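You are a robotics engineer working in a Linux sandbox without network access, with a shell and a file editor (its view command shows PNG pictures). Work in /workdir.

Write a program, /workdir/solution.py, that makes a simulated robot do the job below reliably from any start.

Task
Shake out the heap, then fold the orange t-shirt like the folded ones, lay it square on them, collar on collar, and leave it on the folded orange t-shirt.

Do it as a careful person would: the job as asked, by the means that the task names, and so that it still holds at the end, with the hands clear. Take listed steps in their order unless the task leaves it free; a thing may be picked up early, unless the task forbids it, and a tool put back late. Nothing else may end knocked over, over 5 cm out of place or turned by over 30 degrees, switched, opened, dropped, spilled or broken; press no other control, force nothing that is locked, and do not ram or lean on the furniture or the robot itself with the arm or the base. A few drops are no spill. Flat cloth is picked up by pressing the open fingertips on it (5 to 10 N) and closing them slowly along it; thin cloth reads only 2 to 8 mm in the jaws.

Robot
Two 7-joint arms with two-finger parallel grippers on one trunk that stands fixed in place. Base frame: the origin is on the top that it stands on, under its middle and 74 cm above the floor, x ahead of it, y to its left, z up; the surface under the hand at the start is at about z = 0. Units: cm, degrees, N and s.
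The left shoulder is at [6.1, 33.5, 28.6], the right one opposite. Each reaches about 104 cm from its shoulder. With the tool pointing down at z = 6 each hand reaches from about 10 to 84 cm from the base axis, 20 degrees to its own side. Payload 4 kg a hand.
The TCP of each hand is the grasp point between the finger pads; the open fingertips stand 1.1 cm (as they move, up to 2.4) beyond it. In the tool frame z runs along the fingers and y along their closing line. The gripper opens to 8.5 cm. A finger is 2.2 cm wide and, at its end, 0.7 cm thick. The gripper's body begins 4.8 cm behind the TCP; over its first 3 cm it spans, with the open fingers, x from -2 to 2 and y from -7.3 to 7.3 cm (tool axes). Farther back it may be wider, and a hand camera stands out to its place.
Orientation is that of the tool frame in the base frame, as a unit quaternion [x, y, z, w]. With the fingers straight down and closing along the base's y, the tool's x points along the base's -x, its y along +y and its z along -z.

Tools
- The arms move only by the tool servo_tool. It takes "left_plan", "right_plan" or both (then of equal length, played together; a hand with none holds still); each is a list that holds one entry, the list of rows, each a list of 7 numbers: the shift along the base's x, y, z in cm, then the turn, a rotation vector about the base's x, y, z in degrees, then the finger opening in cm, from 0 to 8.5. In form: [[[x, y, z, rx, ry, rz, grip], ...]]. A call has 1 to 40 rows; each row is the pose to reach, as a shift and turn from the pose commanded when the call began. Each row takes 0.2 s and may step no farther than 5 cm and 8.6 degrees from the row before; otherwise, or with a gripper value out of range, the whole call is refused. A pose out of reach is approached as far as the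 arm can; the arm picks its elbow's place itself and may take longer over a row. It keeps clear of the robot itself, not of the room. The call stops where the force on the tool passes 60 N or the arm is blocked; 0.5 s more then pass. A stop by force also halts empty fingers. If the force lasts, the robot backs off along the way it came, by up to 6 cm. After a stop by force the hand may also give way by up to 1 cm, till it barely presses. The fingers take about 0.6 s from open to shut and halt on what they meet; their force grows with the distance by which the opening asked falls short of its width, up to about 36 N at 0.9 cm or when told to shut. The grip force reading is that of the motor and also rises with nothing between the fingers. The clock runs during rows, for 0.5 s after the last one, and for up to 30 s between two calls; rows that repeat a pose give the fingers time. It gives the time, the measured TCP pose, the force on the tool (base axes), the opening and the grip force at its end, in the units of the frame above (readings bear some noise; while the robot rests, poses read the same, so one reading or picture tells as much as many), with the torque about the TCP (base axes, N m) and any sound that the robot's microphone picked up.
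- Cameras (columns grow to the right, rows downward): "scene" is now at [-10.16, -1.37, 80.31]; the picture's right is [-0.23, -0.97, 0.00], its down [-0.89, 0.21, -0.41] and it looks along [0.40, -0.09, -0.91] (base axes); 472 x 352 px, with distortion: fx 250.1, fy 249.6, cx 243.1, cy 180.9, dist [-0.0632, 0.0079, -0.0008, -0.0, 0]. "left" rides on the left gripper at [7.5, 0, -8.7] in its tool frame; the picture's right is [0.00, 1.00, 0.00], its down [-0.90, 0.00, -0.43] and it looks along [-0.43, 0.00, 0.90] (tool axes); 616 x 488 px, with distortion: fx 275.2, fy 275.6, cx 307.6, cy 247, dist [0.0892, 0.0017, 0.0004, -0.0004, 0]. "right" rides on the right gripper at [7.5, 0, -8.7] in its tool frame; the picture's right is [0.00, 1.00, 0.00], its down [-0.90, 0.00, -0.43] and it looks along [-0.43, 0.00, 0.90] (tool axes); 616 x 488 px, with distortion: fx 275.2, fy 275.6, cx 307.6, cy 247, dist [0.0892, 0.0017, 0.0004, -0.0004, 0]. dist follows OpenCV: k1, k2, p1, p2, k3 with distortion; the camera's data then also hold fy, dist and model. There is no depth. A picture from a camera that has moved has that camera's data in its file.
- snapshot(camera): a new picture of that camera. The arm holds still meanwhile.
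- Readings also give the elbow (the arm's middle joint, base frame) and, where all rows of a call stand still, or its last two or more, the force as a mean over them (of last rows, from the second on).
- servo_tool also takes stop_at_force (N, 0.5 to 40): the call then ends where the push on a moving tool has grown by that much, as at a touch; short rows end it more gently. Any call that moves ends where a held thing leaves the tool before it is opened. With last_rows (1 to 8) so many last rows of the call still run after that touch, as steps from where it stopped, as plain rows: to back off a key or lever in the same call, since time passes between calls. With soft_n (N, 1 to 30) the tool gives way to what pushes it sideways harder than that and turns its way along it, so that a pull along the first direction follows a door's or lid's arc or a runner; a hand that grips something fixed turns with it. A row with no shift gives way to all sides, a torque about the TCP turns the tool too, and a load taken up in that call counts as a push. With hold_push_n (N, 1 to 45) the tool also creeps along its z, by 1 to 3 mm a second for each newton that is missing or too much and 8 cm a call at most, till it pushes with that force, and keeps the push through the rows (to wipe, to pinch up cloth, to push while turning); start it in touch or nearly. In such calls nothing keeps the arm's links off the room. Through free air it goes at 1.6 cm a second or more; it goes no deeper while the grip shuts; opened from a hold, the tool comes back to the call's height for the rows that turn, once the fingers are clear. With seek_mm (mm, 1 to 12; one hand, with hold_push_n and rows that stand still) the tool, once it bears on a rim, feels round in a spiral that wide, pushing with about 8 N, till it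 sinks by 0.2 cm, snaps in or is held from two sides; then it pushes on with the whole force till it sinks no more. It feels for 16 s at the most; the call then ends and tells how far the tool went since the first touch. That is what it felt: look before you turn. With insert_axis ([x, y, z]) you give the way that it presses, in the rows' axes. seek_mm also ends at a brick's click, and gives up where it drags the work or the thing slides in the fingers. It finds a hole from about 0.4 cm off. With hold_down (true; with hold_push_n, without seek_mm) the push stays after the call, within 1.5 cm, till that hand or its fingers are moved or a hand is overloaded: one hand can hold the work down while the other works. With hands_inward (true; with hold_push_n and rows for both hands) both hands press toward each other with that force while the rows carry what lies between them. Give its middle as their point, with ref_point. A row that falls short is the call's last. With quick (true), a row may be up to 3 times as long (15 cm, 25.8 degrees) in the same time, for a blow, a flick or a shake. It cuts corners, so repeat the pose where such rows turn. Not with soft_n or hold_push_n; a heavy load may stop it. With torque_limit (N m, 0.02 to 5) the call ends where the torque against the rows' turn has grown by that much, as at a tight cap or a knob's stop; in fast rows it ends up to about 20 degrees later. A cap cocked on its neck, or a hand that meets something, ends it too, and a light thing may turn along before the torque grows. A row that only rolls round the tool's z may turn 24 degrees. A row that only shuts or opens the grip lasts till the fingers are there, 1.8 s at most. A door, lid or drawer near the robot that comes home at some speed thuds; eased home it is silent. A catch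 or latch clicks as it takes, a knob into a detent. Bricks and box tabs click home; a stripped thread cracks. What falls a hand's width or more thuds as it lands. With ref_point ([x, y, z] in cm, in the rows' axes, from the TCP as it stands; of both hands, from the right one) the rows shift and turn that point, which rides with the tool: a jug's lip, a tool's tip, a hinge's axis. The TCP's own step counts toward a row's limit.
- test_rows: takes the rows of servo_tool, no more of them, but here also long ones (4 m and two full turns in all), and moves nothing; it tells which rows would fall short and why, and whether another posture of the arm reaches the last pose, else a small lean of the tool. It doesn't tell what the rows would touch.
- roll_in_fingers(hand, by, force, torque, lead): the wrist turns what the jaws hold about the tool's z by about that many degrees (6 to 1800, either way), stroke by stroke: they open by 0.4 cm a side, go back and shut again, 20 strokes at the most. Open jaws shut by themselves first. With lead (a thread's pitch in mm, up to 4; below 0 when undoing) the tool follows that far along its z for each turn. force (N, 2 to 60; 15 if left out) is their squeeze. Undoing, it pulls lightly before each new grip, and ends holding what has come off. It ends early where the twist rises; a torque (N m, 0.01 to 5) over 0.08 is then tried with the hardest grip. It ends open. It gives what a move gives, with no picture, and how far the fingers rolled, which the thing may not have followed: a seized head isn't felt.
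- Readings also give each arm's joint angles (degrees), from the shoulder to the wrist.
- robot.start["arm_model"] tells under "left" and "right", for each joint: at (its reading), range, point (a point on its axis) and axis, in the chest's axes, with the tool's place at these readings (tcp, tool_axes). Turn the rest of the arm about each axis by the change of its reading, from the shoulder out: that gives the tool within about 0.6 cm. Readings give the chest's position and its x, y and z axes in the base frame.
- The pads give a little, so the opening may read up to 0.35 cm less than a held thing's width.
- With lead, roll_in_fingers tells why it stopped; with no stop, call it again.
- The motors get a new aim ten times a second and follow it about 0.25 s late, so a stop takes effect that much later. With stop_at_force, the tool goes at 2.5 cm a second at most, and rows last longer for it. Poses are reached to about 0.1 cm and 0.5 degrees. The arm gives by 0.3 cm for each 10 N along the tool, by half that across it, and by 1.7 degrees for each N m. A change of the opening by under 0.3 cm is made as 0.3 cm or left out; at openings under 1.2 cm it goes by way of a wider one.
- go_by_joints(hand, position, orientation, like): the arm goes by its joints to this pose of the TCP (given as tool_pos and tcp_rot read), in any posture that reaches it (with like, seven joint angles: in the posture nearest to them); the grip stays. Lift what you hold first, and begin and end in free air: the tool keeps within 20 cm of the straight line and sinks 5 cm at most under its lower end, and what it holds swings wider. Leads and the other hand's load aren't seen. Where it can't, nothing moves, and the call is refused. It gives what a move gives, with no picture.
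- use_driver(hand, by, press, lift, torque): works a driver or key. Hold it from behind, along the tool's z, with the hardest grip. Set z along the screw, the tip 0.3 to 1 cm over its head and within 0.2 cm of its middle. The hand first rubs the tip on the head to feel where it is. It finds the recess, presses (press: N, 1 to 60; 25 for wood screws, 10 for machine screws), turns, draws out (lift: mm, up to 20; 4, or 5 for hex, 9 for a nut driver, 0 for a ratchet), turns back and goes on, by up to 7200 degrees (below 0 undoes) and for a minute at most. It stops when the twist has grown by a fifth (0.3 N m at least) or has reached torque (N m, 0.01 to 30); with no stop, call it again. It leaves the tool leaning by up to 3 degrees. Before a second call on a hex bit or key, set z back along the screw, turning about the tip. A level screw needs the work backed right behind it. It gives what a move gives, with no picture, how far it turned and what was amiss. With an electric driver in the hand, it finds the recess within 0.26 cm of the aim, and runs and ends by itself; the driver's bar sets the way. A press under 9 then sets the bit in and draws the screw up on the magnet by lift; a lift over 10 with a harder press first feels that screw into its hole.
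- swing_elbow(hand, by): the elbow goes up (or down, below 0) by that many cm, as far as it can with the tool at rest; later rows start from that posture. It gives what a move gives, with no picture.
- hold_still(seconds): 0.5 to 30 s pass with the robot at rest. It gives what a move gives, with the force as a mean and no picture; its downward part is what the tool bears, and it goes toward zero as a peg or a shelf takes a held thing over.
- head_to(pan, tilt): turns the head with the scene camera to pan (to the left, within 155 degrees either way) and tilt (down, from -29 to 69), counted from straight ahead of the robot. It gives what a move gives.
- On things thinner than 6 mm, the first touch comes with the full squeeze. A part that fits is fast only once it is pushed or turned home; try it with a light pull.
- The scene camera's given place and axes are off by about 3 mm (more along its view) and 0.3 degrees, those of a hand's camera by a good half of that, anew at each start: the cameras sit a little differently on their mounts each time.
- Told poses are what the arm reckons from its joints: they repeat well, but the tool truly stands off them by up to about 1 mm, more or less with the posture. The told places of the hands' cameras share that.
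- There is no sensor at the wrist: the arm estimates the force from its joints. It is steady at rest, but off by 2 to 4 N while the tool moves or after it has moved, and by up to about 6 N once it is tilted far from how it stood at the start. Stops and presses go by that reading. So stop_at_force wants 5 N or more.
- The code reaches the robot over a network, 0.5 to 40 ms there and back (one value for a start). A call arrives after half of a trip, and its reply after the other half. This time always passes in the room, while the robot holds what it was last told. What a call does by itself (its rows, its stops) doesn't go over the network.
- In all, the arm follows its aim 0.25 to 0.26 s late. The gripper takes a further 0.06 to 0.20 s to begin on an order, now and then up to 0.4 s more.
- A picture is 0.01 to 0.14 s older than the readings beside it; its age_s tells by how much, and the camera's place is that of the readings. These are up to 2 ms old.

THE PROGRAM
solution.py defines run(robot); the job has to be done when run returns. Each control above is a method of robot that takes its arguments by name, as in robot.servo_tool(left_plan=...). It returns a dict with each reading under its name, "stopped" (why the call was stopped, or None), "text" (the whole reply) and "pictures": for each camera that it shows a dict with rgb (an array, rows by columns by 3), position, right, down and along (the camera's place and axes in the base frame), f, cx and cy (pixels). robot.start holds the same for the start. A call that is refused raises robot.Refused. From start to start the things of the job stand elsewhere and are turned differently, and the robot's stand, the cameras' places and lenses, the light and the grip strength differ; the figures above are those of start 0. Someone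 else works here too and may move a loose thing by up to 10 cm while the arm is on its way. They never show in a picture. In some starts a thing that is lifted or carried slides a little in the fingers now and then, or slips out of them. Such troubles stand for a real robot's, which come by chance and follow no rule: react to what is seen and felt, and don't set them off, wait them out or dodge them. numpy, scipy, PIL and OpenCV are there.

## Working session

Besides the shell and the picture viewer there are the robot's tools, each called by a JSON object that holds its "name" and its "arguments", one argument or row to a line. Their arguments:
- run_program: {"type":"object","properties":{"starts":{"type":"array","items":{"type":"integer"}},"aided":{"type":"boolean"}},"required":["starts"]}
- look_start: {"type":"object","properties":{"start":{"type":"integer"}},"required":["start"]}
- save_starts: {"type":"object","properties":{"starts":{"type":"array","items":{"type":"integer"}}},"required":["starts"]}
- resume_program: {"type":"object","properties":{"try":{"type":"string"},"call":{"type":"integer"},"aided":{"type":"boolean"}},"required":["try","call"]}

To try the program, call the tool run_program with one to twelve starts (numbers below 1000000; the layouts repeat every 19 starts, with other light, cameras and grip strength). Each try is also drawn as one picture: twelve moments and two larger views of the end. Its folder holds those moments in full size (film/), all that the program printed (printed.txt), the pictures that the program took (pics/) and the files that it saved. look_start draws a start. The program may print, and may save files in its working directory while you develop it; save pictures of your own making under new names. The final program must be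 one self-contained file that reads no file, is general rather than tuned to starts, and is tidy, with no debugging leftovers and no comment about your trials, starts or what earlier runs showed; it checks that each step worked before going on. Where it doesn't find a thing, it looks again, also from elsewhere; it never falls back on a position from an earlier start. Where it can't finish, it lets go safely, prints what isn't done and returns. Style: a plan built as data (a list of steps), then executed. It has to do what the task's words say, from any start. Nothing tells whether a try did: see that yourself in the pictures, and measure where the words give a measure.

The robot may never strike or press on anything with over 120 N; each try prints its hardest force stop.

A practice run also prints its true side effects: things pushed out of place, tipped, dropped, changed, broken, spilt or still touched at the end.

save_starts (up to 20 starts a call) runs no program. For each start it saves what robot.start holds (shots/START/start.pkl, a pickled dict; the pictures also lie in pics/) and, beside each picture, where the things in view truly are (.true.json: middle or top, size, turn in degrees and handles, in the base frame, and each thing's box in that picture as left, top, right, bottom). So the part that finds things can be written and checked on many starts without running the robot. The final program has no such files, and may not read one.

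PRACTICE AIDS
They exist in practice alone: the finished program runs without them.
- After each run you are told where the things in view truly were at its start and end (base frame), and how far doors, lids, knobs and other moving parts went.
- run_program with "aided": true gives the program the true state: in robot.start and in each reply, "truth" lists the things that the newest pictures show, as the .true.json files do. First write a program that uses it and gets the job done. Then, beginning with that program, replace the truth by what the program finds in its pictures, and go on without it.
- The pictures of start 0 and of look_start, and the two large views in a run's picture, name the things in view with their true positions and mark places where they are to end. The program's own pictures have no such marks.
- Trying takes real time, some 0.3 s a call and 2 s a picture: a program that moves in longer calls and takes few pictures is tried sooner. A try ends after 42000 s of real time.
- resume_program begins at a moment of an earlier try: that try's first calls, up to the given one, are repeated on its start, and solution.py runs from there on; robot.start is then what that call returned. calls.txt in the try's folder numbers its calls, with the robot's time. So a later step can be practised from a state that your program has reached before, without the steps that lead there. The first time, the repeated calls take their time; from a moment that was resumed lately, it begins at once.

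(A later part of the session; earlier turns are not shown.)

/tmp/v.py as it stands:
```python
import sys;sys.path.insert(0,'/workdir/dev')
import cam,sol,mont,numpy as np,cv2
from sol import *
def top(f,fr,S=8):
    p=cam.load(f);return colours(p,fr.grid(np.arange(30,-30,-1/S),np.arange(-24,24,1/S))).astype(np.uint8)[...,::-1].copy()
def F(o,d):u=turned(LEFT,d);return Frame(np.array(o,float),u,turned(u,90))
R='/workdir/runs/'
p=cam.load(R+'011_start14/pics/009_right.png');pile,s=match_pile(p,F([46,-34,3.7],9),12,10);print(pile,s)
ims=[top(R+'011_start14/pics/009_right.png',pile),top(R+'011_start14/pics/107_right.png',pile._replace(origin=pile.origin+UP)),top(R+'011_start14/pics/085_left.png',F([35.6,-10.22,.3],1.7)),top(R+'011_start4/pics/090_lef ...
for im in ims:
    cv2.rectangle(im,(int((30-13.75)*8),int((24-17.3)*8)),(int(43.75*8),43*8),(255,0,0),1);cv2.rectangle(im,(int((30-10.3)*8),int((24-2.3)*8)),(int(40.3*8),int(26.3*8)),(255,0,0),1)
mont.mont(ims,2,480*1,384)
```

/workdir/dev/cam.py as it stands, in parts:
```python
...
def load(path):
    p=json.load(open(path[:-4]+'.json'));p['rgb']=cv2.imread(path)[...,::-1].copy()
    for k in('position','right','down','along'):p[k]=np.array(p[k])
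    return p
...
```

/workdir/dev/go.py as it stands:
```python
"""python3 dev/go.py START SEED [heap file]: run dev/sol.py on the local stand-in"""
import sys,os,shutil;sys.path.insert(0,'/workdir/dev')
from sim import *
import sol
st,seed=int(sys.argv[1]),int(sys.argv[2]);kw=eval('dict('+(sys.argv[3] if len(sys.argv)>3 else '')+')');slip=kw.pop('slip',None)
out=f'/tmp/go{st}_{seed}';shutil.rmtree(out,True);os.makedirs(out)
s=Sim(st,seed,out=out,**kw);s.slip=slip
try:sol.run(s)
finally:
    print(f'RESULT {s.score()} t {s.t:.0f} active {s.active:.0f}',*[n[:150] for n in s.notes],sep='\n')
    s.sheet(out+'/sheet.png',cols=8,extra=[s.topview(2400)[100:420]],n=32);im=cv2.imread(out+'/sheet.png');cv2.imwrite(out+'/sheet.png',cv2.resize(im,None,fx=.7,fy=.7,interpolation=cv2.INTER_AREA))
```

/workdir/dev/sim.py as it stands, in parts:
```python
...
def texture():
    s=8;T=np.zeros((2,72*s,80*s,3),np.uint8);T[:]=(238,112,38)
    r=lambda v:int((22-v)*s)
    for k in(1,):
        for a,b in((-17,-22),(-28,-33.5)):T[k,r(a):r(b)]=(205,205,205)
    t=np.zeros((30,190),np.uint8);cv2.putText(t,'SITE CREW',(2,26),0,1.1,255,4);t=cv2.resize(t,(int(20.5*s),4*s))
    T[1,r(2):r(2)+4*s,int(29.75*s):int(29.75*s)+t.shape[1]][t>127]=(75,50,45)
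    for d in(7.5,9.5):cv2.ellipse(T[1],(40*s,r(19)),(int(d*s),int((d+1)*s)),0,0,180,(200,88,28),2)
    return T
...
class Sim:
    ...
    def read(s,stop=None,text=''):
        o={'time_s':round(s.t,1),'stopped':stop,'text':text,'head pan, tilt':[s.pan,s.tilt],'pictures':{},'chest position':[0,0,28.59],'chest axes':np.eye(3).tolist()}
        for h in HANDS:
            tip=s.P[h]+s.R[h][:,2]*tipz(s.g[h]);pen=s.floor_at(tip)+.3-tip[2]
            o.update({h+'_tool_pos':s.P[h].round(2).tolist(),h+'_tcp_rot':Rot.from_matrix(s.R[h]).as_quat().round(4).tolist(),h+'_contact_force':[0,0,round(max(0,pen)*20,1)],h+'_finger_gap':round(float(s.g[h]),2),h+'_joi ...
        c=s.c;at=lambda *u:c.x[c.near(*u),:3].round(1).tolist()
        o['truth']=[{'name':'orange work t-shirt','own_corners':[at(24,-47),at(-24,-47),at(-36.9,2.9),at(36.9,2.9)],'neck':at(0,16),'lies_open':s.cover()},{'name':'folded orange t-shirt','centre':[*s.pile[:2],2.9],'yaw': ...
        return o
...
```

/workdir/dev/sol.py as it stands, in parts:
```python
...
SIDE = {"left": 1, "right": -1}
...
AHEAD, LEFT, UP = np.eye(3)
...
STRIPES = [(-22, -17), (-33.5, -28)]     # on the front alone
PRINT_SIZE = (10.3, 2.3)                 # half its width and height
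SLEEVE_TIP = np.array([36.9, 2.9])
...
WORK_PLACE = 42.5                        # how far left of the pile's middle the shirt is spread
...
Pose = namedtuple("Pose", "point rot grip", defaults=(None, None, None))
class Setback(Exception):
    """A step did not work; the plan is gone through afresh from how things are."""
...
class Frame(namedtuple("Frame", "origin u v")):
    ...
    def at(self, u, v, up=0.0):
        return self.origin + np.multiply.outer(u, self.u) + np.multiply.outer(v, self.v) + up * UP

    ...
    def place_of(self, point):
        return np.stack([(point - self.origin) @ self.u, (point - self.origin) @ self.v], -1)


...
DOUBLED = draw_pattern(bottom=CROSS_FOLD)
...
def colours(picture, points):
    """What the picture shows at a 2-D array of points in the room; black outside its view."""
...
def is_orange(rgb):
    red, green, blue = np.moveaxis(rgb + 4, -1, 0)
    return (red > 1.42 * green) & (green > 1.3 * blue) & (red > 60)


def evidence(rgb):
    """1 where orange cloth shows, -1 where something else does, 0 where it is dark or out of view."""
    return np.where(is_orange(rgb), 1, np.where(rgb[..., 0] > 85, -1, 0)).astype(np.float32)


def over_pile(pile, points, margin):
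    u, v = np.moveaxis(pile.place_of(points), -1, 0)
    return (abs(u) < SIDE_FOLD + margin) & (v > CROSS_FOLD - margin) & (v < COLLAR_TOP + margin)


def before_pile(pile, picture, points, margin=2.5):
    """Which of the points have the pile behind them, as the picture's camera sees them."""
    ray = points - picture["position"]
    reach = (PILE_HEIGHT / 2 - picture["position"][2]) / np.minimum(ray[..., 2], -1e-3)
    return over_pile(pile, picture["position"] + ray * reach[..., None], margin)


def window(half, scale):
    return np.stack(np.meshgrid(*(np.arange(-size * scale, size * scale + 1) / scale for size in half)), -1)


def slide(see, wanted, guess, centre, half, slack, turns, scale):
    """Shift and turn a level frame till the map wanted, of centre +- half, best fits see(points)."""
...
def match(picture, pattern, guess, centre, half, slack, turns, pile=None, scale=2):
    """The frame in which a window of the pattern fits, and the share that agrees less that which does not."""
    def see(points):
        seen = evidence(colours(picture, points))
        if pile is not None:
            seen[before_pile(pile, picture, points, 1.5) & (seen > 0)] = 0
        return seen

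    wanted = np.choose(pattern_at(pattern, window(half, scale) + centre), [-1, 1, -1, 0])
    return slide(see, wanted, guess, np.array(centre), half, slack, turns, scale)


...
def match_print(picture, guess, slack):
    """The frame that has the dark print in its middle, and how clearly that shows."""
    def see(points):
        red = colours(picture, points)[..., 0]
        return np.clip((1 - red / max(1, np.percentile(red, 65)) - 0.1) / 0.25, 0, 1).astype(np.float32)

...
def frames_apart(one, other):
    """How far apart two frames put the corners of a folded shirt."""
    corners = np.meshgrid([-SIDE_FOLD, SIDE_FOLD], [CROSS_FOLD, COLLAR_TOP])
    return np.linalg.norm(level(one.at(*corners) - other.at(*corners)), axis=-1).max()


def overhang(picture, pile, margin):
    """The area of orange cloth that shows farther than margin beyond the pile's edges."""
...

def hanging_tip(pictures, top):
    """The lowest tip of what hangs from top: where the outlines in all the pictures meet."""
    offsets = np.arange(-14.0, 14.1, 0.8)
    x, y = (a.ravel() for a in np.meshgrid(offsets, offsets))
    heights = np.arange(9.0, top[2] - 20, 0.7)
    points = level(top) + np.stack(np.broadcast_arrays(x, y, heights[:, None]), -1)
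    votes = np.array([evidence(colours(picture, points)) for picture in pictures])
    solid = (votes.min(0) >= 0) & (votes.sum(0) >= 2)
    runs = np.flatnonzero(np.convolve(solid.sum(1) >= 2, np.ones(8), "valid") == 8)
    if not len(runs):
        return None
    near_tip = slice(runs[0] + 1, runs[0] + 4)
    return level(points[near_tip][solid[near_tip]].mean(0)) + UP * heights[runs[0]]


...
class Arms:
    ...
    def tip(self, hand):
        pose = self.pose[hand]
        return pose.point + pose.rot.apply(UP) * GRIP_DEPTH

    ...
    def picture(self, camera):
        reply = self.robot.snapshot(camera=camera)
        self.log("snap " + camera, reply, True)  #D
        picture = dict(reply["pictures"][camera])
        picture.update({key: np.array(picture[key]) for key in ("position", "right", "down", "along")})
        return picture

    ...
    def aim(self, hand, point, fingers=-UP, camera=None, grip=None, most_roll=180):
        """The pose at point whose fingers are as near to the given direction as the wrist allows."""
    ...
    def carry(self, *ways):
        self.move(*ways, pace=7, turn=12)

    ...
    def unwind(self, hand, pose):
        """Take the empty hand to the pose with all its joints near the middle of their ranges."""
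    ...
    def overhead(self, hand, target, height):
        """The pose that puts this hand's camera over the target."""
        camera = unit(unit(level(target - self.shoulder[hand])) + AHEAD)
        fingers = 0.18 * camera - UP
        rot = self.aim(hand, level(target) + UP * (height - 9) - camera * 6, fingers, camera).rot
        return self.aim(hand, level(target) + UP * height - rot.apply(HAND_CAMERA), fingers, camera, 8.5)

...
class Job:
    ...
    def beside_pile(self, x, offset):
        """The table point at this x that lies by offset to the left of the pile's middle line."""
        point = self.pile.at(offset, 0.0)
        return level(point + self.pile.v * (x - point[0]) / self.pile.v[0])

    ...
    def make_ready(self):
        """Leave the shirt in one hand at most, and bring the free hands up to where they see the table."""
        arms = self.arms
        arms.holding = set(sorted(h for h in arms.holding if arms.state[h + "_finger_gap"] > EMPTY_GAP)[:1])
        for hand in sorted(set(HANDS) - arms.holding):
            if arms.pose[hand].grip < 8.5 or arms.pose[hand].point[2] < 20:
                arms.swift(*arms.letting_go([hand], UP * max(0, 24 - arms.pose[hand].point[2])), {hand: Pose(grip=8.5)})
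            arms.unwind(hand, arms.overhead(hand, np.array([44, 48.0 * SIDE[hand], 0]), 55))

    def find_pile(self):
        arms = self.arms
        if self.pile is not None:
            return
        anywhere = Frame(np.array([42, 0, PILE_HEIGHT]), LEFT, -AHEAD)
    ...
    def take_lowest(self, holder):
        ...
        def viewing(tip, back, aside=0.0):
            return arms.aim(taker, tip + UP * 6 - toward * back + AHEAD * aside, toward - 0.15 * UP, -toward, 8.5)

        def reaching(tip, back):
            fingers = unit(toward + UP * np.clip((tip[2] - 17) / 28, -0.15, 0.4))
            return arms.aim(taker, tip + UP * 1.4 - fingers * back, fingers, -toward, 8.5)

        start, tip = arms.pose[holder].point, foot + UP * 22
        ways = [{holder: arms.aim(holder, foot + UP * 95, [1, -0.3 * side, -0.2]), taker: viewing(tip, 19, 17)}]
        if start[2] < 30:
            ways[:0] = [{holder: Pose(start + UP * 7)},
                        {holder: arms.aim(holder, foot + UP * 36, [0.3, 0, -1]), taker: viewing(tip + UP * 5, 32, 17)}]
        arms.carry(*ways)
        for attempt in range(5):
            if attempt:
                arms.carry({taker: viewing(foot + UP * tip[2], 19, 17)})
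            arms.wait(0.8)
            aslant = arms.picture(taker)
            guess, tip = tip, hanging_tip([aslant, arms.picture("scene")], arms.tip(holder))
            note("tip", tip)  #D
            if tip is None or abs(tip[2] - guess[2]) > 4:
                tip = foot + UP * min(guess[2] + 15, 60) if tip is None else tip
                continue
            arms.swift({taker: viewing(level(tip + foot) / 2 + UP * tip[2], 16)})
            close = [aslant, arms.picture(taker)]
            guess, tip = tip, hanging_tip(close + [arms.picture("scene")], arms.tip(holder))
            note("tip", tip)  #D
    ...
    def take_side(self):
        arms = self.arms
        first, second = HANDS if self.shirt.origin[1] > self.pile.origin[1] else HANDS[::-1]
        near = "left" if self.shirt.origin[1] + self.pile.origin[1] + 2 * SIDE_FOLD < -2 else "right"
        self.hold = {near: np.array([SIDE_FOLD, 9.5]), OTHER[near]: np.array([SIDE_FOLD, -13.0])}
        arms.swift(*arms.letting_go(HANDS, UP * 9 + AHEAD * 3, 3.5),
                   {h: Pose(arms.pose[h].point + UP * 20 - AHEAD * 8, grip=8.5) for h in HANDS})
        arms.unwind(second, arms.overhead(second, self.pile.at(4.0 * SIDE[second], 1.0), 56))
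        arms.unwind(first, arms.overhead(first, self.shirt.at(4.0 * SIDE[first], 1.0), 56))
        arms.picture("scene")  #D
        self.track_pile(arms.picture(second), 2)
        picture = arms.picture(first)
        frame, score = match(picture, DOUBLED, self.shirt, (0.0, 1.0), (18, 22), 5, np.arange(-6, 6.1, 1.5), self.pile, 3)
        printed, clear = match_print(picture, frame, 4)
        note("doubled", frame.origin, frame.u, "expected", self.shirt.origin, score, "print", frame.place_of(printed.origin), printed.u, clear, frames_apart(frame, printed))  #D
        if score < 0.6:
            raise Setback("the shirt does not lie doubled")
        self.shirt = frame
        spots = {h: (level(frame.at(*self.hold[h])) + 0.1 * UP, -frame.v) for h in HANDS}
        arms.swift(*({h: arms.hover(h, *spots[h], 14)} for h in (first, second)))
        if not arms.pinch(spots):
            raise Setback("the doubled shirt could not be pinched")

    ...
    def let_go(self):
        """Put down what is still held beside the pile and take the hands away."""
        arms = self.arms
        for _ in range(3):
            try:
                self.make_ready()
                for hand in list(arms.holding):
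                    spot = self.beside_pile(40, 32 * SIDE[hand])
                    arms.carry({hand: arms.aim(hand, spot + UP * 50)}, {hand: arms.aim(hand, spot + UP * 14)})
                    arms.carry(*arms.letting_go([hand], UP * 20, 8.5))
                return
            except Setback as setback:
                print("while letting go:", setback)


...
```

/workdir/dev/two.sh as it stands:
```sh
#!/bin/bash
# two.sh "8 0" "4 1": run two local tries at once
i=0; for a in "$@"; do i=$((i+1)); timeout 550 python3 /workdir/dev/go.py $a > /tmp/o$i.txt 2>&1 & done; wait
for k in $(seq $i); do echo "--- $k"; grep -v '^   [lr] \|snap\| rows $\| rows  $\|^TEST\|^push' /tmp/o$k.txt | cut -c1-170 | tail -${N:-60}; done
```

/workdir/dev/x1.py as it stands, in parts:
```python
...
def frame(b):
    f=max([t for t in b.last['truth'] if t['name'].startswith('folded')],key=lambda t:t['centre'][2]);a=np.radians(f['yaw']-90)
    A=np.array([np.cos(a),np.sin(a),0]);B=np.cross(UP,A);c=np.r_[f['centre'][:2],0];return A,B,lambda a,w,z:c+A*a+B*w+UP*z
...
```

```bash
cd /workdir; python3 - <<'E'
s=open('dev/sol.py').read()
def rep(a,b):
    global s
    assert a in s,a
    s=s.replace(a,b)
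rep("foot + UP * 95, [1, -0.3 * side, -0.2])","foot + UP * 95, [0.8, -0.6 * side, -0.2])")
rep('''            arms.unwind(hand, arms.overhead(hand, np.array([44, 48.0 * SIDE[hand], 0]), 55))
''','''            arms.unwind(hand, arms.overhead(hand, np.array([44, 48.0 * SIDE[hand], 0]), 55))
        for hand in list(arms.holding):
            point = arms.pose[hand].point
            arms.carry({hand: Pose(point + UP * max(0, 25 - point[2]))})
            arms.unwind(hand, arms.aim(hand, np.array([42, point[1], 45]), 0.3 * AHEAD - UP))
''')
open('dev/sol.py','w').write(s)
E
cat >> /tmp/v.py <<'E'
for f,fr in(('011_start14/pics/009_right.png',pile),('011_start14/pics/107_right.png',pile._replace(origin=pile.origin+UP)),('011_start14/pics/085_left.png',F([35.6,-10.22,.3],1.7)),('011_start4/pics/090_left.png',F([34.46,-25.1,.3],-3))):
    p=cam.load(R+f);t=time.time();g,s=match_print(p,fr,5);print(f,fr.place_of(g.origin).round(2),np.degrees(np.arcsin(g.u@fr.v)).round(1),round(s,2),frames_apart(fr,g).round(1),[overhang(p,fr,m) for m in(.5,1,1.5,2)],round(time.time()-t,2))
    g,s=match(p,DOUBLED,fr,(0.,1.),(18,22),5,np.arange(-6,6.1,1.5),None,3);print('  ',fr.place_of(g.origin).round(2),np.degrees(np.arcsin(g.u@fr.v)).round(1),s)
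E
python3 /tmp/v.py; N=22 dev/two.sh "13 2" "0 3 heap='odd'"
```

```text
Frame(origin=array([ 47.3211636 , -34.31248019,   3.7       ]), u=array([-0.1443562 ,  0.98952579,  0.        ]), v=array([-0.98952579, -0.1443562 ,  0.        ])) 0.932528644968449
011_start14/pics/009_right.png [-0.75 -0.25] 0.0 0.22 0.8 [np.float64(0.0), np.float64(0.0), np.float64(0.0), np.float64(0.0)] 0.12
   [-0.67 -0.  ] 0.0 0.5663970262691853
011_start14/pics/107_right.png [-0.01  0.25] 2.0 0.25 1.0 [np.float64(0.5), np.float64(0.0), np.float64(0.0), np.float64(0.0)] 0.11
   [0.68 0.35] 1.5 0.5582109651711924
011_start14/pics/085_left.png [-1.01  0.21] 2.0 0.26 1.8 [np.float64(481.375), np.float64(453.1875), np.float64(427.625), np.float64(402.375)] 0.12
   [1. 0.] 0.0 0.8740960743801653
011_start4/pics/090_left.png [-2.01  0.11] 4.0 0.27 3.5 [np.float64(991.25), np.float64(963.375), np.float64(936.5625), np.float64(909.625)] 0.11
   [1.69 0.04] 1.5 0.8506309031877214
--- 1
== take it along one side
[116s sim 114.0] joints  
[116s sim 119.5] joints  
pile [44.75, -3.12, 3.7] -5.7 0.81 0.0
doubled [39.37, -37.67, 0.3] [0.0, 1.0, 0.0] expected [37.7, -39.0, 0.3] 0.93 print [-2.51, -0.46] [0.02, 1.0, 0.0] 0.2 2.9
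== fold it onto the pile
== check it
[135s sim 138.7] joints  
check [-1.75, 0.25] [0.1, 1.0, 0.0] [0.1, 1.0, 0.0] 0.19 1.77 [np.float64(0.0), np.float64(0.0), np.float64(0.0), np.float64(0.0)]
the shirt lies folded on the pile
RESULT along -16.2..17.4 (+-18.2) across -12.9..13.5 (+-13.8) top 6.0 neck -14.9,-2.7,3.8 t 139 active 86
23.6 left grips 49 at [(-8, -24), (-8, -16), (-4, -28), (-4, -24), (-4, -20), (-4, -16), (-4, -12), (0, -32), (0, -28), (0, -24), (0, -20), (0, -16), 
35.0 right grips 6 at [(-36, 0), (-36, 4)]
36.0 right short (10, 1.2, [20, 30, 1, 2, -35, 117, -46])
51.7 left grips 7 at [(20, -48), (20, -44), (24, -48), (24, -44)]
66.3 left grips 5 at [(32, 4), (36, 0), (36, 4)]
94.0 left grips 5 at [(20, -16), (24, -16)]
94.0 right grips 5 at [(-24, -16), (-20, -16)]
94.7 left short (8, 1.4, [-71, 27, -36, 50, 0, 117, -53])
94.7 right short (24, 0.7, [-79, 24, -42, 56, 1, 117, 104])
123.8 left grips 8 at [(16, -44), (16, 8), (16, 12)]
123.8 right grips 8 at [(12, -20), (16, -24), (16, -20), (16, -12)]
--- 2
tip [44.94, -1.21, 24.4]
tip [55.67, -3.57, 11.1]
could not take it by both sleeves: the hanging shirt could not be gripped
== free the hands
[198s sim 142.8] joints  
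[203s sim 146.2] joints  
== find the pile
== take the shirt by its edge
== take it by both sleeves
tip [55.93, -3.25, 10.4]
tip [47.78, 1.42, 24.4]
tip [55.75, -2.89, 11.8]
tip [44.92, -1.34, 24.4]
tip [55.89, -2.34, 11.8]
could not take it by both sleeves: the hanging shirt could not be gripped
[225s sim 160.9] joints  
[230s sim 164.2] joints  
not done: take it by both sleeves; shake it out; lay it open; take it by its middle; lay it down doubled; take it along one side; fold it onto the pile; check it
RESULT along -12.9..8.6 (+-18.2) across -40.8..5.9 (+-13.8) top 7.4 neck 3.2,-4.6,7.4 t 170 active 148
24.4 left grips 64 at [(-20, 0), (-20, 4), (-20, 8), (-20, 12), (-16, -8), (-16, -4), (-16, 4), (-12, -16), (-12, 0), (-12, 4), (-8, -20), (-8, -16), 
37.7 right grips 15 at [(12, -48), (12, -44), (16, -48), (16, -44), (20, -48), (20, -44)]
45.6 right short (13, 1.6, [-134, 4, -175, 45, -175, -51, -175])
```

```bash
cd /workdir; grep -v '^   [lr] \|snap\|^TEST\|^push' /tmp/o2.txt | cut -c1-150 | sed -n 12,60p; ls /tmp/go0_3 | tail -30 | tr '\n' ' '
```

```text
edge [31.73, 25.15, 0.0] [26.69, 21.62, 0.0]
[5s sim 23.3] 7 rows  
[7s sim 24.0] 1 rows  
[10s sim 25.1] 3 rows  
== take it by both sleeves
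[20s sim 29.7] 20 rows  
tip None
[25s sim 31.7] 3 rows  
tip [48.11, 5.54, 66.4]
[31s sim 34.1] 5 rows  
tip [48.3, 4.13, 67.1]
[35s sim 35.9] 2 rows  
tip [47.22, 5.64, 67.1]
tip [46.86, 5.32, 66.7]
[42s sim 38.7] 11 rows  
[54s sim 44.1] 16 rows  
sag 0.34 24.24
pile [39.59, -39.57, 3.7] 12.1 0.93 0.56
fits [(0.4, [[-13, -11], [-34, 0]], -1), (0.4, [[-13, -11], [-34, 0]], 1), (0.39, [[9, -23], [21, -44]], -1), (0.37, [[-8, -22], [-22, -42]], 1), (0.3
hold {'left': array([-13.  , -10.75]), 'right': array([-34. ,   0.5])} 0.4
[57s sim 45.6] 5 rows  
[62s sim 49.2] 14 rows  
tip [53.9, -3.27, 9.0]
[65s sim 51.0] 2 rows  
tip [39.7, -2.85, 23.7]
[68s sim 53.0] 3 rows  
tip [53.61, -4.6, 9.0]
[71s sim 55.0] 3 rows  
tip [40.15, -2.52, 23.7]
[75s sim 57.0] 3 rows  
tip [53.58, -4.63, 9.0]
could not take it by both sleeves: the hanging shirt could not be gripped
== free the hands
[82s sim 61.7] joints  
[83s sim 62.4] 1 rows  
[98s sim 72.7] joints  
== find the pile
== take the shirt by its edge
== take it by both sleeves
[102s sim 75.2] 10 rows  
tip [54.74, -3.14, 9.0]
[104s sim 77.0] 2 rows  
tip [41.44, -3.45, 23.7]
[108s sim 79.0] 3 rows  
tip [55.0, -5.67, 9.0]
[111s sim 81.0] 3 rows  
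tip [41.76, -3.46, 23.7]
[114s sim 83.0] 3 rows  
tip [54.67, -5.41, 9.0]
062_scene.png 063_left.json 063_left.png 064_scene.json 064_scene.png 065_left.json 065_left.png 066_scene.json 066_scene.png 067_left.json 067_left.png 068_scene.json 068_scene.png 069_left.json 069_left.png 070_scene.json 070_scene.png 071_left.json 071_left.png 072_scene.json 072_scene.png 073_left.json 073_left.png 074_scene.json 074_scene.png 075_left.json 075_left.png 076_scene.json 076_scene.png sheet.png 
```

View /tmp/go0_3/sheet.png

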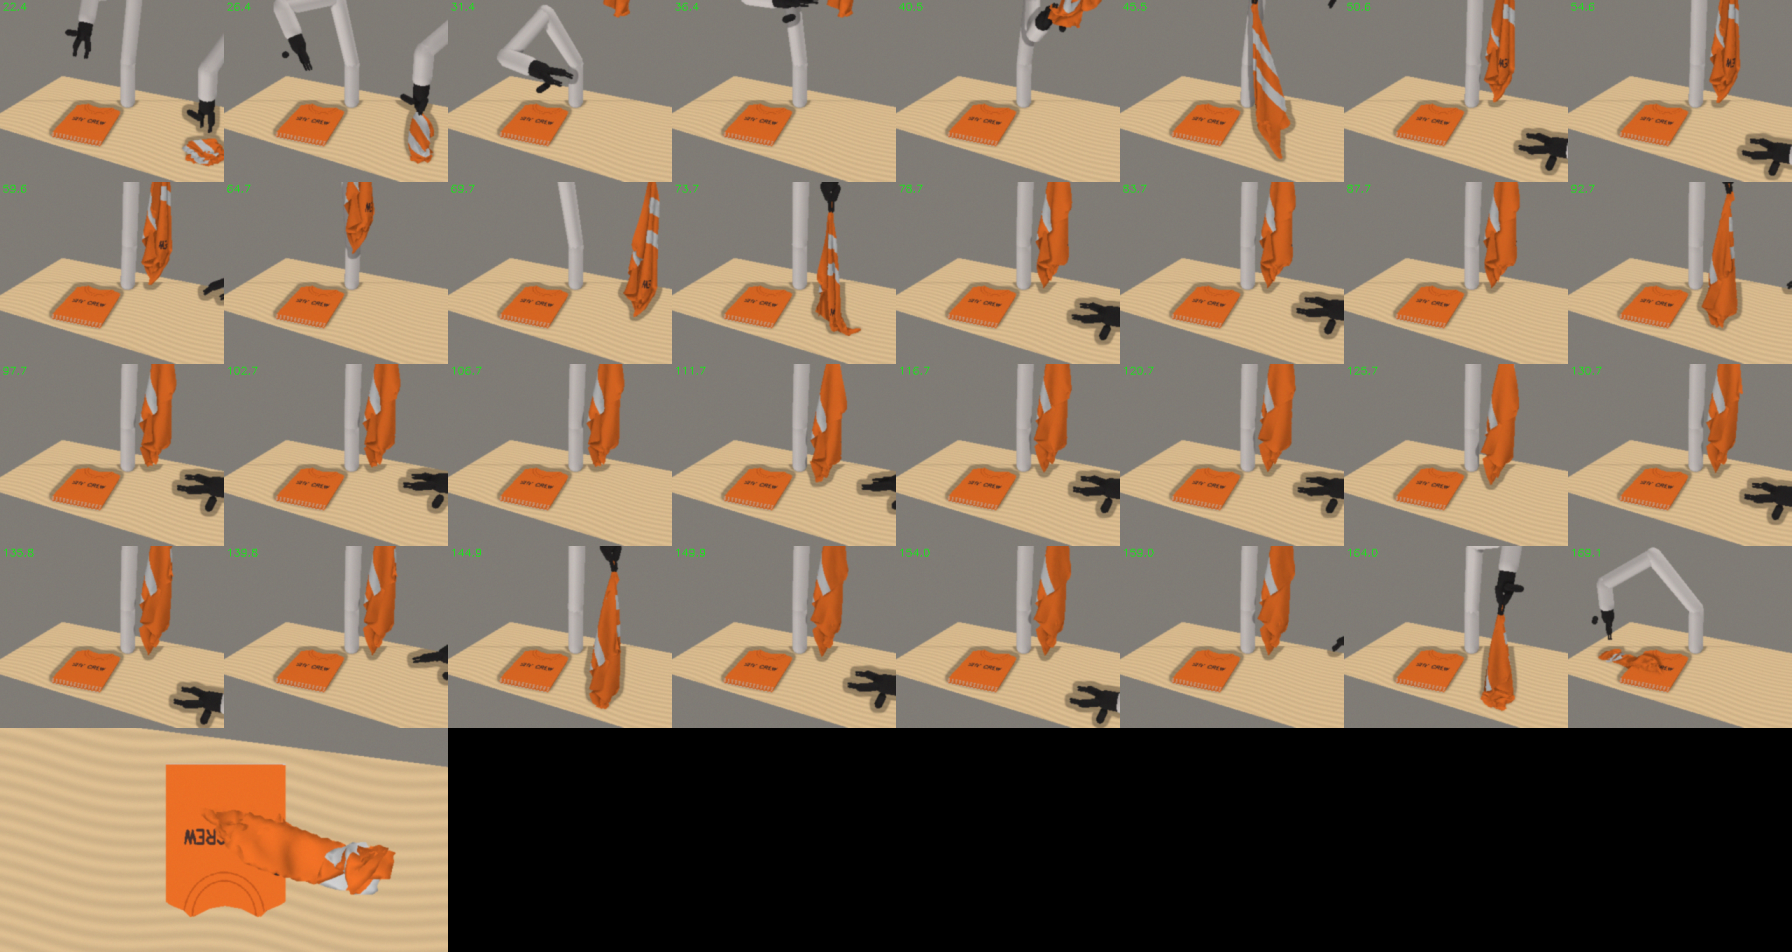

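```bash
cd /workdir; python3 - <<'E'
s=open('dev/sol.py').read()
def rep(a,b):
    global s
    assert a in s,a
    s=s.replace(a,b)
rep("PRINT_SIZE = (10.3, 2.3) ","PRINT_SIZE = (9.5, 2.1)  ")
# evidence with the pile masked
i=s.index("def evidence(rgb)");j=s.index("def over_pile")
s=s[:i]+s[j:]
rep('''def window(half, scale):''','''def evidence(picture, points, pile=None):
    """1 where orange cloth shows, -1 where something else does; 0 if dark, out of view or maybe the pile."""
    rgb = colours(picture, points)
    orange = 1 if pile is None else ~before_pile(pile, picture, points, 1.5)
    return np.where(is_orange(rgb), orange, np.where(rgb[..., 0] > 85, -1, 0)).astype(np.float32)


def window(half, scale):''')
rep('''    def see(points):
        seen = evidence(colours(picture, points))
        if pile is not None:
            seen[before_pile(pile, picture, points, 1.5) & (seen > 0)] = 0
        return seen

''','')
rep("    return slide(see, wanted, guess, np.array(centre), half, slack, turns, scale)","    return slide(lambda points: evidence(picture, points, pile), wanted, guess, np.array(centre), half, slack, turns, scale)")
rep("def hanging_tip(pictures, top):","def hanging_tip(pictures, top, pile):")
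rep("[evidence(colours(picture, points)) for picture in pictures]","[evidence(picture, points, pile) for picture in pictures]")
rep('arms.picture("scene")], arms.tip(holder))','arms.picture("scene")], arms.tip(holder), self.pile)')
rep("self.beside_pile(40, 32 * SIDE[hand])","self.beside_pile(40, WORK_PLACE)")
rep("{hand: arms.aim(hand, spot + UP * 50)}","{hand: arms.aim(hand, spot + UP * 75)}")
rep('''        if score < 0.6:
            raise Setback("the shirt does not lie doubled")
        self.shirt = frame
''','''        if score < 0.6 or clear < 0.15:
            raise Setback("the shirt does not lie doubled")
        self.shirt = frame = frame._replace(origin=frame.at(frame.place_of(printed.origin)[0], 0.0))
''')
open('dev/sol.py','w').write(s)
E
python3 /tmp/v.py | cut -c1-100; sed -i 's/^    t=np.zeros((30,190),np.uint8);cv2.putText(t,.SITE CREW.,(2,26),0,1.1,255,4);t=cv2.resize(t,(int(20.5\*s),4\*s))/    t=np.zeros((30,190),np.uint8);cv2.putText(t,"SITE CREW",(2,26),0,1.1,255,4);t=cv2.resize(t[:,:np.flatnonzero(t.any(0))[-1]+1],(int(19*s),4*s))/; s/int(29.75\*s)/int(30.5*s)/g' dev/sim.py; grep -n "SITE" dev/sim.py; N=24 dev/two.sh "6 2 slip=[45,150]" "0 3 heap='odd'"
```

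```text
Frame(origin=array([ 47.3211636 , -34.31248019,   3.7       ]), u=array([-0.1443562 ,  0.98952579,  
011_start14/pics/009_right.png [-0.   -0.25] 0.0 0.26 0.3 [np.float64(0.0), np.float64(0.0), np.floa
   [-0.33  0.  ] 0.0 0.5728227682465833
011_start14/pics/107_right.png [0.49 0.27] 2.0 0.29 1.3 [np.float64(0.5), np.float64(0.0), np.float6
   [0.35 0.34] 1.5 0.5638266938063391
011_start14/pics/085_left.png [-0.26  0.24] 2.0 0.29 1.2 [np.float64(481.375), np.float64(453.1875),
   [ 0.67 -0.  ] 0.0 0.872401134050596
011_start4/pics/090_left.png [-1.51  0.14] 4.0 0.3 3.1 [np.float64(991.25), np.float64(963.375), np.
   [2.03 0.05] 1.5 0.8493566443733643
17:    t=np.zeros((30,190),np.uint8);cv2.putText(t,"SITE CREW",(2,26),0,1.1,255,4);t=cv2.resize(t[:,:np.flatnonzero(t.any(0))[-1]+1],(int(19*s),4*s))
--- 1
hold {'left': array([32.5,  9.5]), 'right': array([-21.75, -45.5 ])} 0.81
corner [45.5, 6.53, 0.0] expected [47.0, 4.28, 0.0] [0.92, -0.39, 0.0]
sag 8.19 57.24
sag 4.34 60.36
pile [47.8, -23.25, 3.7] 5.0 0.87 1.27
fits [(0.75, [[-34, 4], [28, 2]], 1), (0.75, [[-34, 4], [28, 2]], -1), (0.73, [[34, 5], [-30, 3]], 1), (0.73, [[34, 5], [-30, 3]], -1), (0.72, [[34, 5], [-30, 2]], 1)]
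hold {'left': array([-34. ,   3.5]), 'right': array([28.,  2.])} 0.75
tip [47.32, 10.03, 16.0]
tip [46.53, 6.4, 16.0]
tip [46.4, 6.62, 16.7]
tip [46.59, 6.35, 15.93]
sag 9.41 75.0
pile [48.55, -23.18, 3.7] 5.0 0.94 0.56
fits [(0.53, [[-33, 14], [27, -38]], 1), (0.51, [[28, -52], [-23, 11]], 1), (0.51, [[-27, 18], [23, -45]], 1), (0.51, [[26, -48], [-28, 10]], 1), (0.5, [[22, 23], [-22, -
hold {'left': array([-33.25,  14.  ]), 'right': array([ 27., -38.])} 0.53
tip [51.34, 8.78, 12.5]
tip [43.78, 14.43, 13.9]
tip [42.35, 12.2, 13.9]
tip [41.15, 11.89, 13.44]
sag 8.98 75.0
pile [48.55, -23.18, 3.7] 5.0 0.94 0.56
fits [(0.83, [[-36, 2], [26, -47]], -1), (0.82, [[-33, 5], [25, -46]], 1), (0.82, [[-32, 6], [23, -46]], 1), (0.8, [[34, 5], [-23, -46]], 1), (0.8, [[32, 7], [-21, -47]],
hold {'left': array([-35.5,   2. ]), 'right': array([ 25.5, -47. ])} 0.83
corner [44.5, 3.84, 0.0] expected [47.0, 2.59, 0.0] [0.88, -0.47, 0.0]
--- 2
sag 7.53 41.79
sag 5.73 45.41
[300s sim 218.4] 3 rows stopped in row 1 (left hand): the held thing left the tool 
could not take it by both sleeves: the shirt slipped out of the fingers
[305s sim 222.5] joints  
[309s sim 225.5] joints  
not done: take it by both sleeves; shake it out; lay it open; take it by its middle; lay it down doubled; take it along one side; fold it onto the pile; check it
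RESULT along -0.9..18.8 (+-18.2) across 30.7..54.8 (+-13.8) top 5.7 neck 7.6,35.2,0.2 t 231 active 209
24.4 left grips 64 at [(-20, 0), (-20, 4), (-20, 8), (-20, 12), (-16, -8), (-16, -4), (-16, 4), (-12, -16), (-12, 0), (-12, 4), (-8, -20), (-8, -16), 
37.7 right grips 15 at [(12, -48), (12, -44), (16, -48), (16, -44), (20, -48), (20, -44)]
45.6 right short (13, 1.6, [-134, 4, -175, 45, -175, -51, -175])
52.8 left grips 5 at [(-36, 0), (-36, 4), (-32, 0), (-32, 4)]
53.8 right short (12, 4.2, [-91, 12, -105, 47, -175, -84, -175])
56.5 torn out of left
116.8 left grips 5 at [(-36, 0), (-36, 4), (-32, 4)]
121.4 torn out of right
134.8 right grips 13 at [(20, -48), (20, -44), (20, -40), (20, -36), (24, -40)]
147.8 left grips 3 at [(-36, 4), (-32, 4)]
152.6 torn out of right
167.8 right grips 7 at [(20, -48), (20, -44), (24, -48), (24, -44)]
180.7 right grips 6 at [(32, 0), (36, 0), (36, 4)]
196.9 left grips 6 at [(-24, -48), (-24, -44), (-20, -48), (-20, -44)]
210.7 right grips 7 at [(-36, 0), (-36, 4), (-32, 0)]
217.9 torn out of left
```

```bash
cd /workdir; for k in 1 2; do echo --- $k; grep -v '^   [lr] \|snap\|^TEST\|^push\| rows  $\|^pile\|^fits\|joints\|^==' /tmp/o$k.txt | cut -c1-120 | awk '/^(tip|sag)/{printf "%s; ",$0;next}{print}' | head -50; done
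```

```text
--- 1
edge [39.89, 24.73, 0.0] [31.25, 37.1, 0.0]
edge [39.91, 24.75, 0.0] [31.64, 36.98, 0.0]
tip [45.73, 4.86, 56.6]; tip [40.0, 4.19, 60.1]; tip [38.82, 5.02, 60.1]; tip [38.3, 5.46, 59.12]; sag 3.31 32.03; sag 2.23 33.03; hold {'left': array([ 18.25, -14.5 ]), 'right': array([-23.5 , -16.75])} 0.49
[50s sim 45.5] 13 rows stopped in row 1 (right hand): the held thing left the tool 
could not take it by both sleeves: the shirt slipped out of the fingers
edge [41.61, 16.96, 0.0] [32.03, 20.41, 0.0]
edge [41.7, 16.93, 0.0] [31.86, 20.21, 0.0]
tip [44.9, 6.72, 30.0]; tip [45.08, 6.28, 30.7]; tip [44.32, 7.14, 30.7]; tip [42.57, 8.96, 30.63]; sag 6.51 60.25; sag 4.77 62.13; hold {'left': array([  0., -50.]), 'right': array([ 0.  , 16.25])} 0.39
tip [43.56, 11.3, 27.9]; tip [43.2, 16.77, 27.9]; tip [42.08, 14.82, 27.9]; tip [41.58, 15.12, 27.35]; sag 5.76 63.88; sag 4.27 65.27; hold {'left': array([ 0., 23.]), 'right': array([  0. , -45.5])} 0.61
tip [46.06, 12.02, 23.7]; tip [45.01, 9.67, 24.4]; tip [46.33, 13.25, 23.7]; sag 5.31 67.94; hold {'left': array([-7.5, 18.5]), 'right': array([ 23.25, -44.  ])} 0.84
tip [51.41, 13.65, 9.0]; tip [41.72, 14.01, 11.1]; tip [40.63, 12.19, 12.5]; tip [38.62, 9.81, 11.72]; sag 9.74 75.0; hold {'left': array([-32.5 ,   2.75]), 'right': array([ 24., -47.])} 0.92
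corner [41.75, 6.37, 0.0] expected [47.0, 4.37, 0.0] [0.9, -0.44, 0.0]
sag 10.04 35.45; sag 6.29 43.03; sag 4.86 45.48; [193s sim 136.3] 3 rows stopped in row 1 (left hand): the held thing left the tool 
could not take it by both sleeves: the shirt slipped out of the fingers
tip [51.49, 13.18, 9.0]; tip [39.61, 13.35, 12.5]; [214s sim 150.5] 3 rows stopped in row 1 (right hand): the held thing left the tool 
could not take it by both sleeves: the shirt slipped out of the fingers
edge [39.69, 13.29, 0.0] [32.98, 9.59, 0.0]
edge [39.71, 13.31, 0.0] [32.94, 9.54, 0.0]
tip [49.14, 3.31, 38.4]; tip [46.22, 4.19, 39.1]; tip [46.29, 4.26, 39.1]; tip [46.68, 3.6, 38.7]; sag 5.86 52.12; sag 4.18 53.88; hold {'left': array([  0.  , -44.75]), 'right': array([ 0. , 15.5])} 0.51
tip [43.11, 10.0, 25.8]; tip [42.11, 11.18, 26.5]; tip [41.72, 6.28, 25.63]; sag 7.5 66.62; [298s sim 195.5] 3 rows stopped in row 1 (left hand): the held thing left the tool 
could not take it by both sleeves: the shirt slipped out of the fingers
tip [43.07, 10.25, 25.1]; tip [43.33, 12.06, 25.1]; tip [43.54, 10.52, 25.06]; sag 4.35 66.63; hold {'left': array([  0.75, -52.25]), 'right': array([-0.75, 18.5 ])} 0.6
tip [46.06, 13.5, 24.4]; tip [45.1, 10.14, 25.1]; tip [47.73, 11.34, 24.4]; sag 4.12 67.05; hold {'left': array([  0.75, -54.5 ]), 'right': array([-1.5, 17. ])} 0.58
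tip [41.48, 9.97, 24.4]; tip [41.61, 12.43, 24.4]; tip [43.1, 11.82, 24.29]; sag 3.55 67.34; hold {'left': array([ -0.75, -53.75]), 'right': array([ 1.5, 17. ])} 0.67
tip [42.46, 15.46, 24.4]; tip [42.43, 12.7, 25.1]; tip [46.59, 18.84, 24.43]; sag 4.57 68.09; hold {'left': array([ 18.75, -49.25]), 'right': array([-15.75,  16.25])} 0.77
tip [41.21, 10.51, 20.2]; tip [41.15, 12.84, 20.9]; tip [40.46, 8.88, 19.69]; [400s sim 263.1] 13 rows stopped in row 1 (right hand): the held thing left the tool 
could not take it by both sleeves: the shirt slipped out of the fingers
tip [44.71, 11.22, 16.7]; tip [45.57, 8.93, 16.7]; tip [44.99, 9.4, 16.7]; tip [45.44, 10.7, 16.68]; sag 5.09 75.0; hold {'left': array([ 24. , -48.5]), 'right': array([-31.25,  11.  ])} 0.9
corner [45.75, 27.97, 0.0] expected [47.0, 29.47, 0.0] [0.93, 0.37, 0.0]
sag 9.41 54.94; sag 4.56 59.24; hold {'left': array([33.25,  5.  ]), 'right': array([-29.5,   3.5])} 0.73
tip [42.72, 10.34, 17.4]; tip [42.49, 7.25, 16.7]; tip [41.97, 7.58, 16.7]; tip [40.8, 7.13, 15.85]; sag 5.65 75.0; hold {'left': array([32.5,  9.5]), 'right': array([-21.75, -45.5 ])} 0.81
corner [45.5, 6.53, 0.0] expected [47.0, 4.28, 0.0] [0.92, -0.39, 0.0]
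sag 8.19 57.24; sag 4.34 60.36; hold {'left': array([-34. ,   3.5]), 'right': array([28.,  2.])} 0.75
tip [47.32, 10.03, 16.0]; tip [46.53, 6.4, 16.0]; tip [46.4, 6.62, 16.7]; tip [46.59, 6.35, 15.93]; sag 9.41 75.0; hold {'left': array([-33.25,  14.  ]), 'right': array([ 27., -38.])} 0.53
tip [51.34, 8.78, 12.5]; tip [43.78, 14.43, 13.9]; tip [42.35, 12.2, 13.9]; tip [41.15, 11.89, 13.44]; sag 8.98 75.0; hold {'left': array([-35.5,   2. ]), 'right': array([ 25.5, -47. ])} 0.83
corner [44.5, 3.84, 0.0] expected [47.0, 2.59, 0.0] [0.88, -0.47, 0.0]
--- 2
edge [32.19, 24.62, 0.0] [26.54, 21.42, 0.0]
edge [31.73, 25.15, 0.0] [26.69, 21.62, 0.0]
tip None; tip [48.11, 5.54, 66.4]; tip [48.3, 4.13, 67.1]; tip [47.22, 5.64, 67.1]; tip [46.86, 5.32, 66.7]; sag 0.34 24.24; hold {'left': array([-13.  , -10.75]), 'right': array([-34. ,   0.5])} 0.4
tip [39.57, -1.59, 24.4]; tip [38.94, -2.14, 24.4]; tip [38.77, -2.94, 24.17]; [72s sim 57.0] 13 rows stopped in row 1 (left hand): the held thing left the tool 
could not take it by both sleeves: the shirt slipped out of the fingers
tip [49.68, -1.63, 9.0]; tip [47.37, 2.23, 22.3]; tip [49.82, 2.84, 11.1]; tip [45.2, 1.94, 22.3]; tip [50.63, 1.66, 10.4]; could not take it by both sleeves: the hanging shirt could not be gripped
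tip [52.98, -2.86, 11.1]; tip [47.23, 5.14, 20.9]; tip [52.95, 0.36, 10.4]; tip [47.09, 5.58, 20.2]; tip [52.74, 2.43, 9.7]; could not take it by both sleeves: the hanging shirt could not be gripped
tip [51.18, 0.48, 9.7]; tip [43.17, 4.71, 23.0]; tip [45.68, 1.41, 23.7]; tip [45.46, 0.96, 23.7]; tip [45.8, 2.91, 23.72]; sag 10.01 67.44; [160s sim 121.9] 3 rows stopped in row 1 (right hand): the held thing left the tool 
could not take it by both sleeves: the shirt slipped out of the fingers
tip [42.29, 6.9, 18.8]; tip [42.53, 6.6, 18.8]; tip [42.67, 6.86, 18.46]; sag 8.26 73.04; sag 6.92 75.0; hold {'left': array([ 30., -50.]), 'right': array([-22.25,  11.  ])} 0.4
tip [46.57, -2.12, 20.2]; tip [42.71, 0.31, 23.0]; tip [43.98, -9.09, 20.02]; sag 8.25 72.35; [206s sim 153.1] 3 rows stopped in row 1 (right hand): the held thing left the tool 
could not take it by both sleeves: the shirt slipped out of the fingers
tip [38.89, 10.63, 13.2]; tip [40.02, 8.3, 13.2]; tip [39.51, 8.86, 13.2]; tip [39.18, 9.13, 12.72]; sag 10.22 75.0; hold {'left': array([34.75,  3.5 ]), 'right': array([-25.5, -44. ])} 0.86
corner [44.75, -12.71, 0.0] expected [47.0, -13.96, 0.0] [0.88, -0.48, 0.0]
sag 11.35 60.84; sag 4.84 66.49; hold {'left': array([-32.5 ,   5.75]), 'right': array([34.75,  3.5 ])} 0.75
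tip [53.14, -5.45, 12.5]; tip [43.79, -0.29, 16.7]; tip [43.92, 0.94, 17.4]; tip [42.76, -1.1, 17.4]; tip [42.38, -1.69, 16.77]; sag 6.53 75.0; hold {'left': array([-25.5, -45.5]), 'right': array([34.75,  2.  ])} 0.92
corner [43.75, 20.86, 0.0] expected [47.0, 20.86, 0.0] [0.88, 0.48, 0.0]
sag 11.07 33.79; sag 7.53 41.79; sag 5.73 45.41; [300s sim 218.4] 3 rows stopped in row 1 (left hand): the held thing left the tool 
could not take it by both sleeves: the shirt slipped out of the fingers
not done: take it by both sleeves; shake it out; lay it open; take it by its middle; lay it down doubled; take it along 
RESULT along -0.9..18.8 (+-18.2) across 30.7..54.8 (+-13.8) top 5.7 neck 7.6,35.2,0.2 t 231 active 209
24.4 left grips 64 at [(-20, 0), (-20, 4), (-20, 8), (-20, 12), (-16, -8), (-16, -4), (-16, 4), (-12, -16), (-12, 0), (-
37.7 right grips 15 at [(12, -48), (12, -44), (16, -48), (16, -44), (20, -48), (20, -44)]
45.6 right short (13, 1.6, [-134, 4, -175, 45, -175, -51, -175])
52.8 left grips 5 at [(-36, 0), (-36, 4), (-32, 0), (-32, 4)]
53.8 right short (12, 4.2, [-91, 12, -105, 47, -175, -84, -175])
56.5 torn out of left
116.8 left grips 5 at [(-36, 0), (-36, 4), (-32, 4)]
121.4 torn out of right
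134.8 right grips 13 at [(20, -48), (20, -44), (20, -40), (20, -36), (24, -40)]
147.8 left grips 3 at [(-36, 4), (-32, 4)]
152.6 torn out of right
167.8 right grips 7 at [(20, -48), (20, -44), (24, -48), (24, -44)]
180.7 right grips 6 at [(32, 0), (36, 0), (36, 4)]
196.9 left grips 6 at [(-24, -48), (-24, -44), (-20, -48), (-20, -44)]
210.7 right grips 7 at [(-36, 0), (-36, 4), (-32, 0)]
217.9 torn out of left
```

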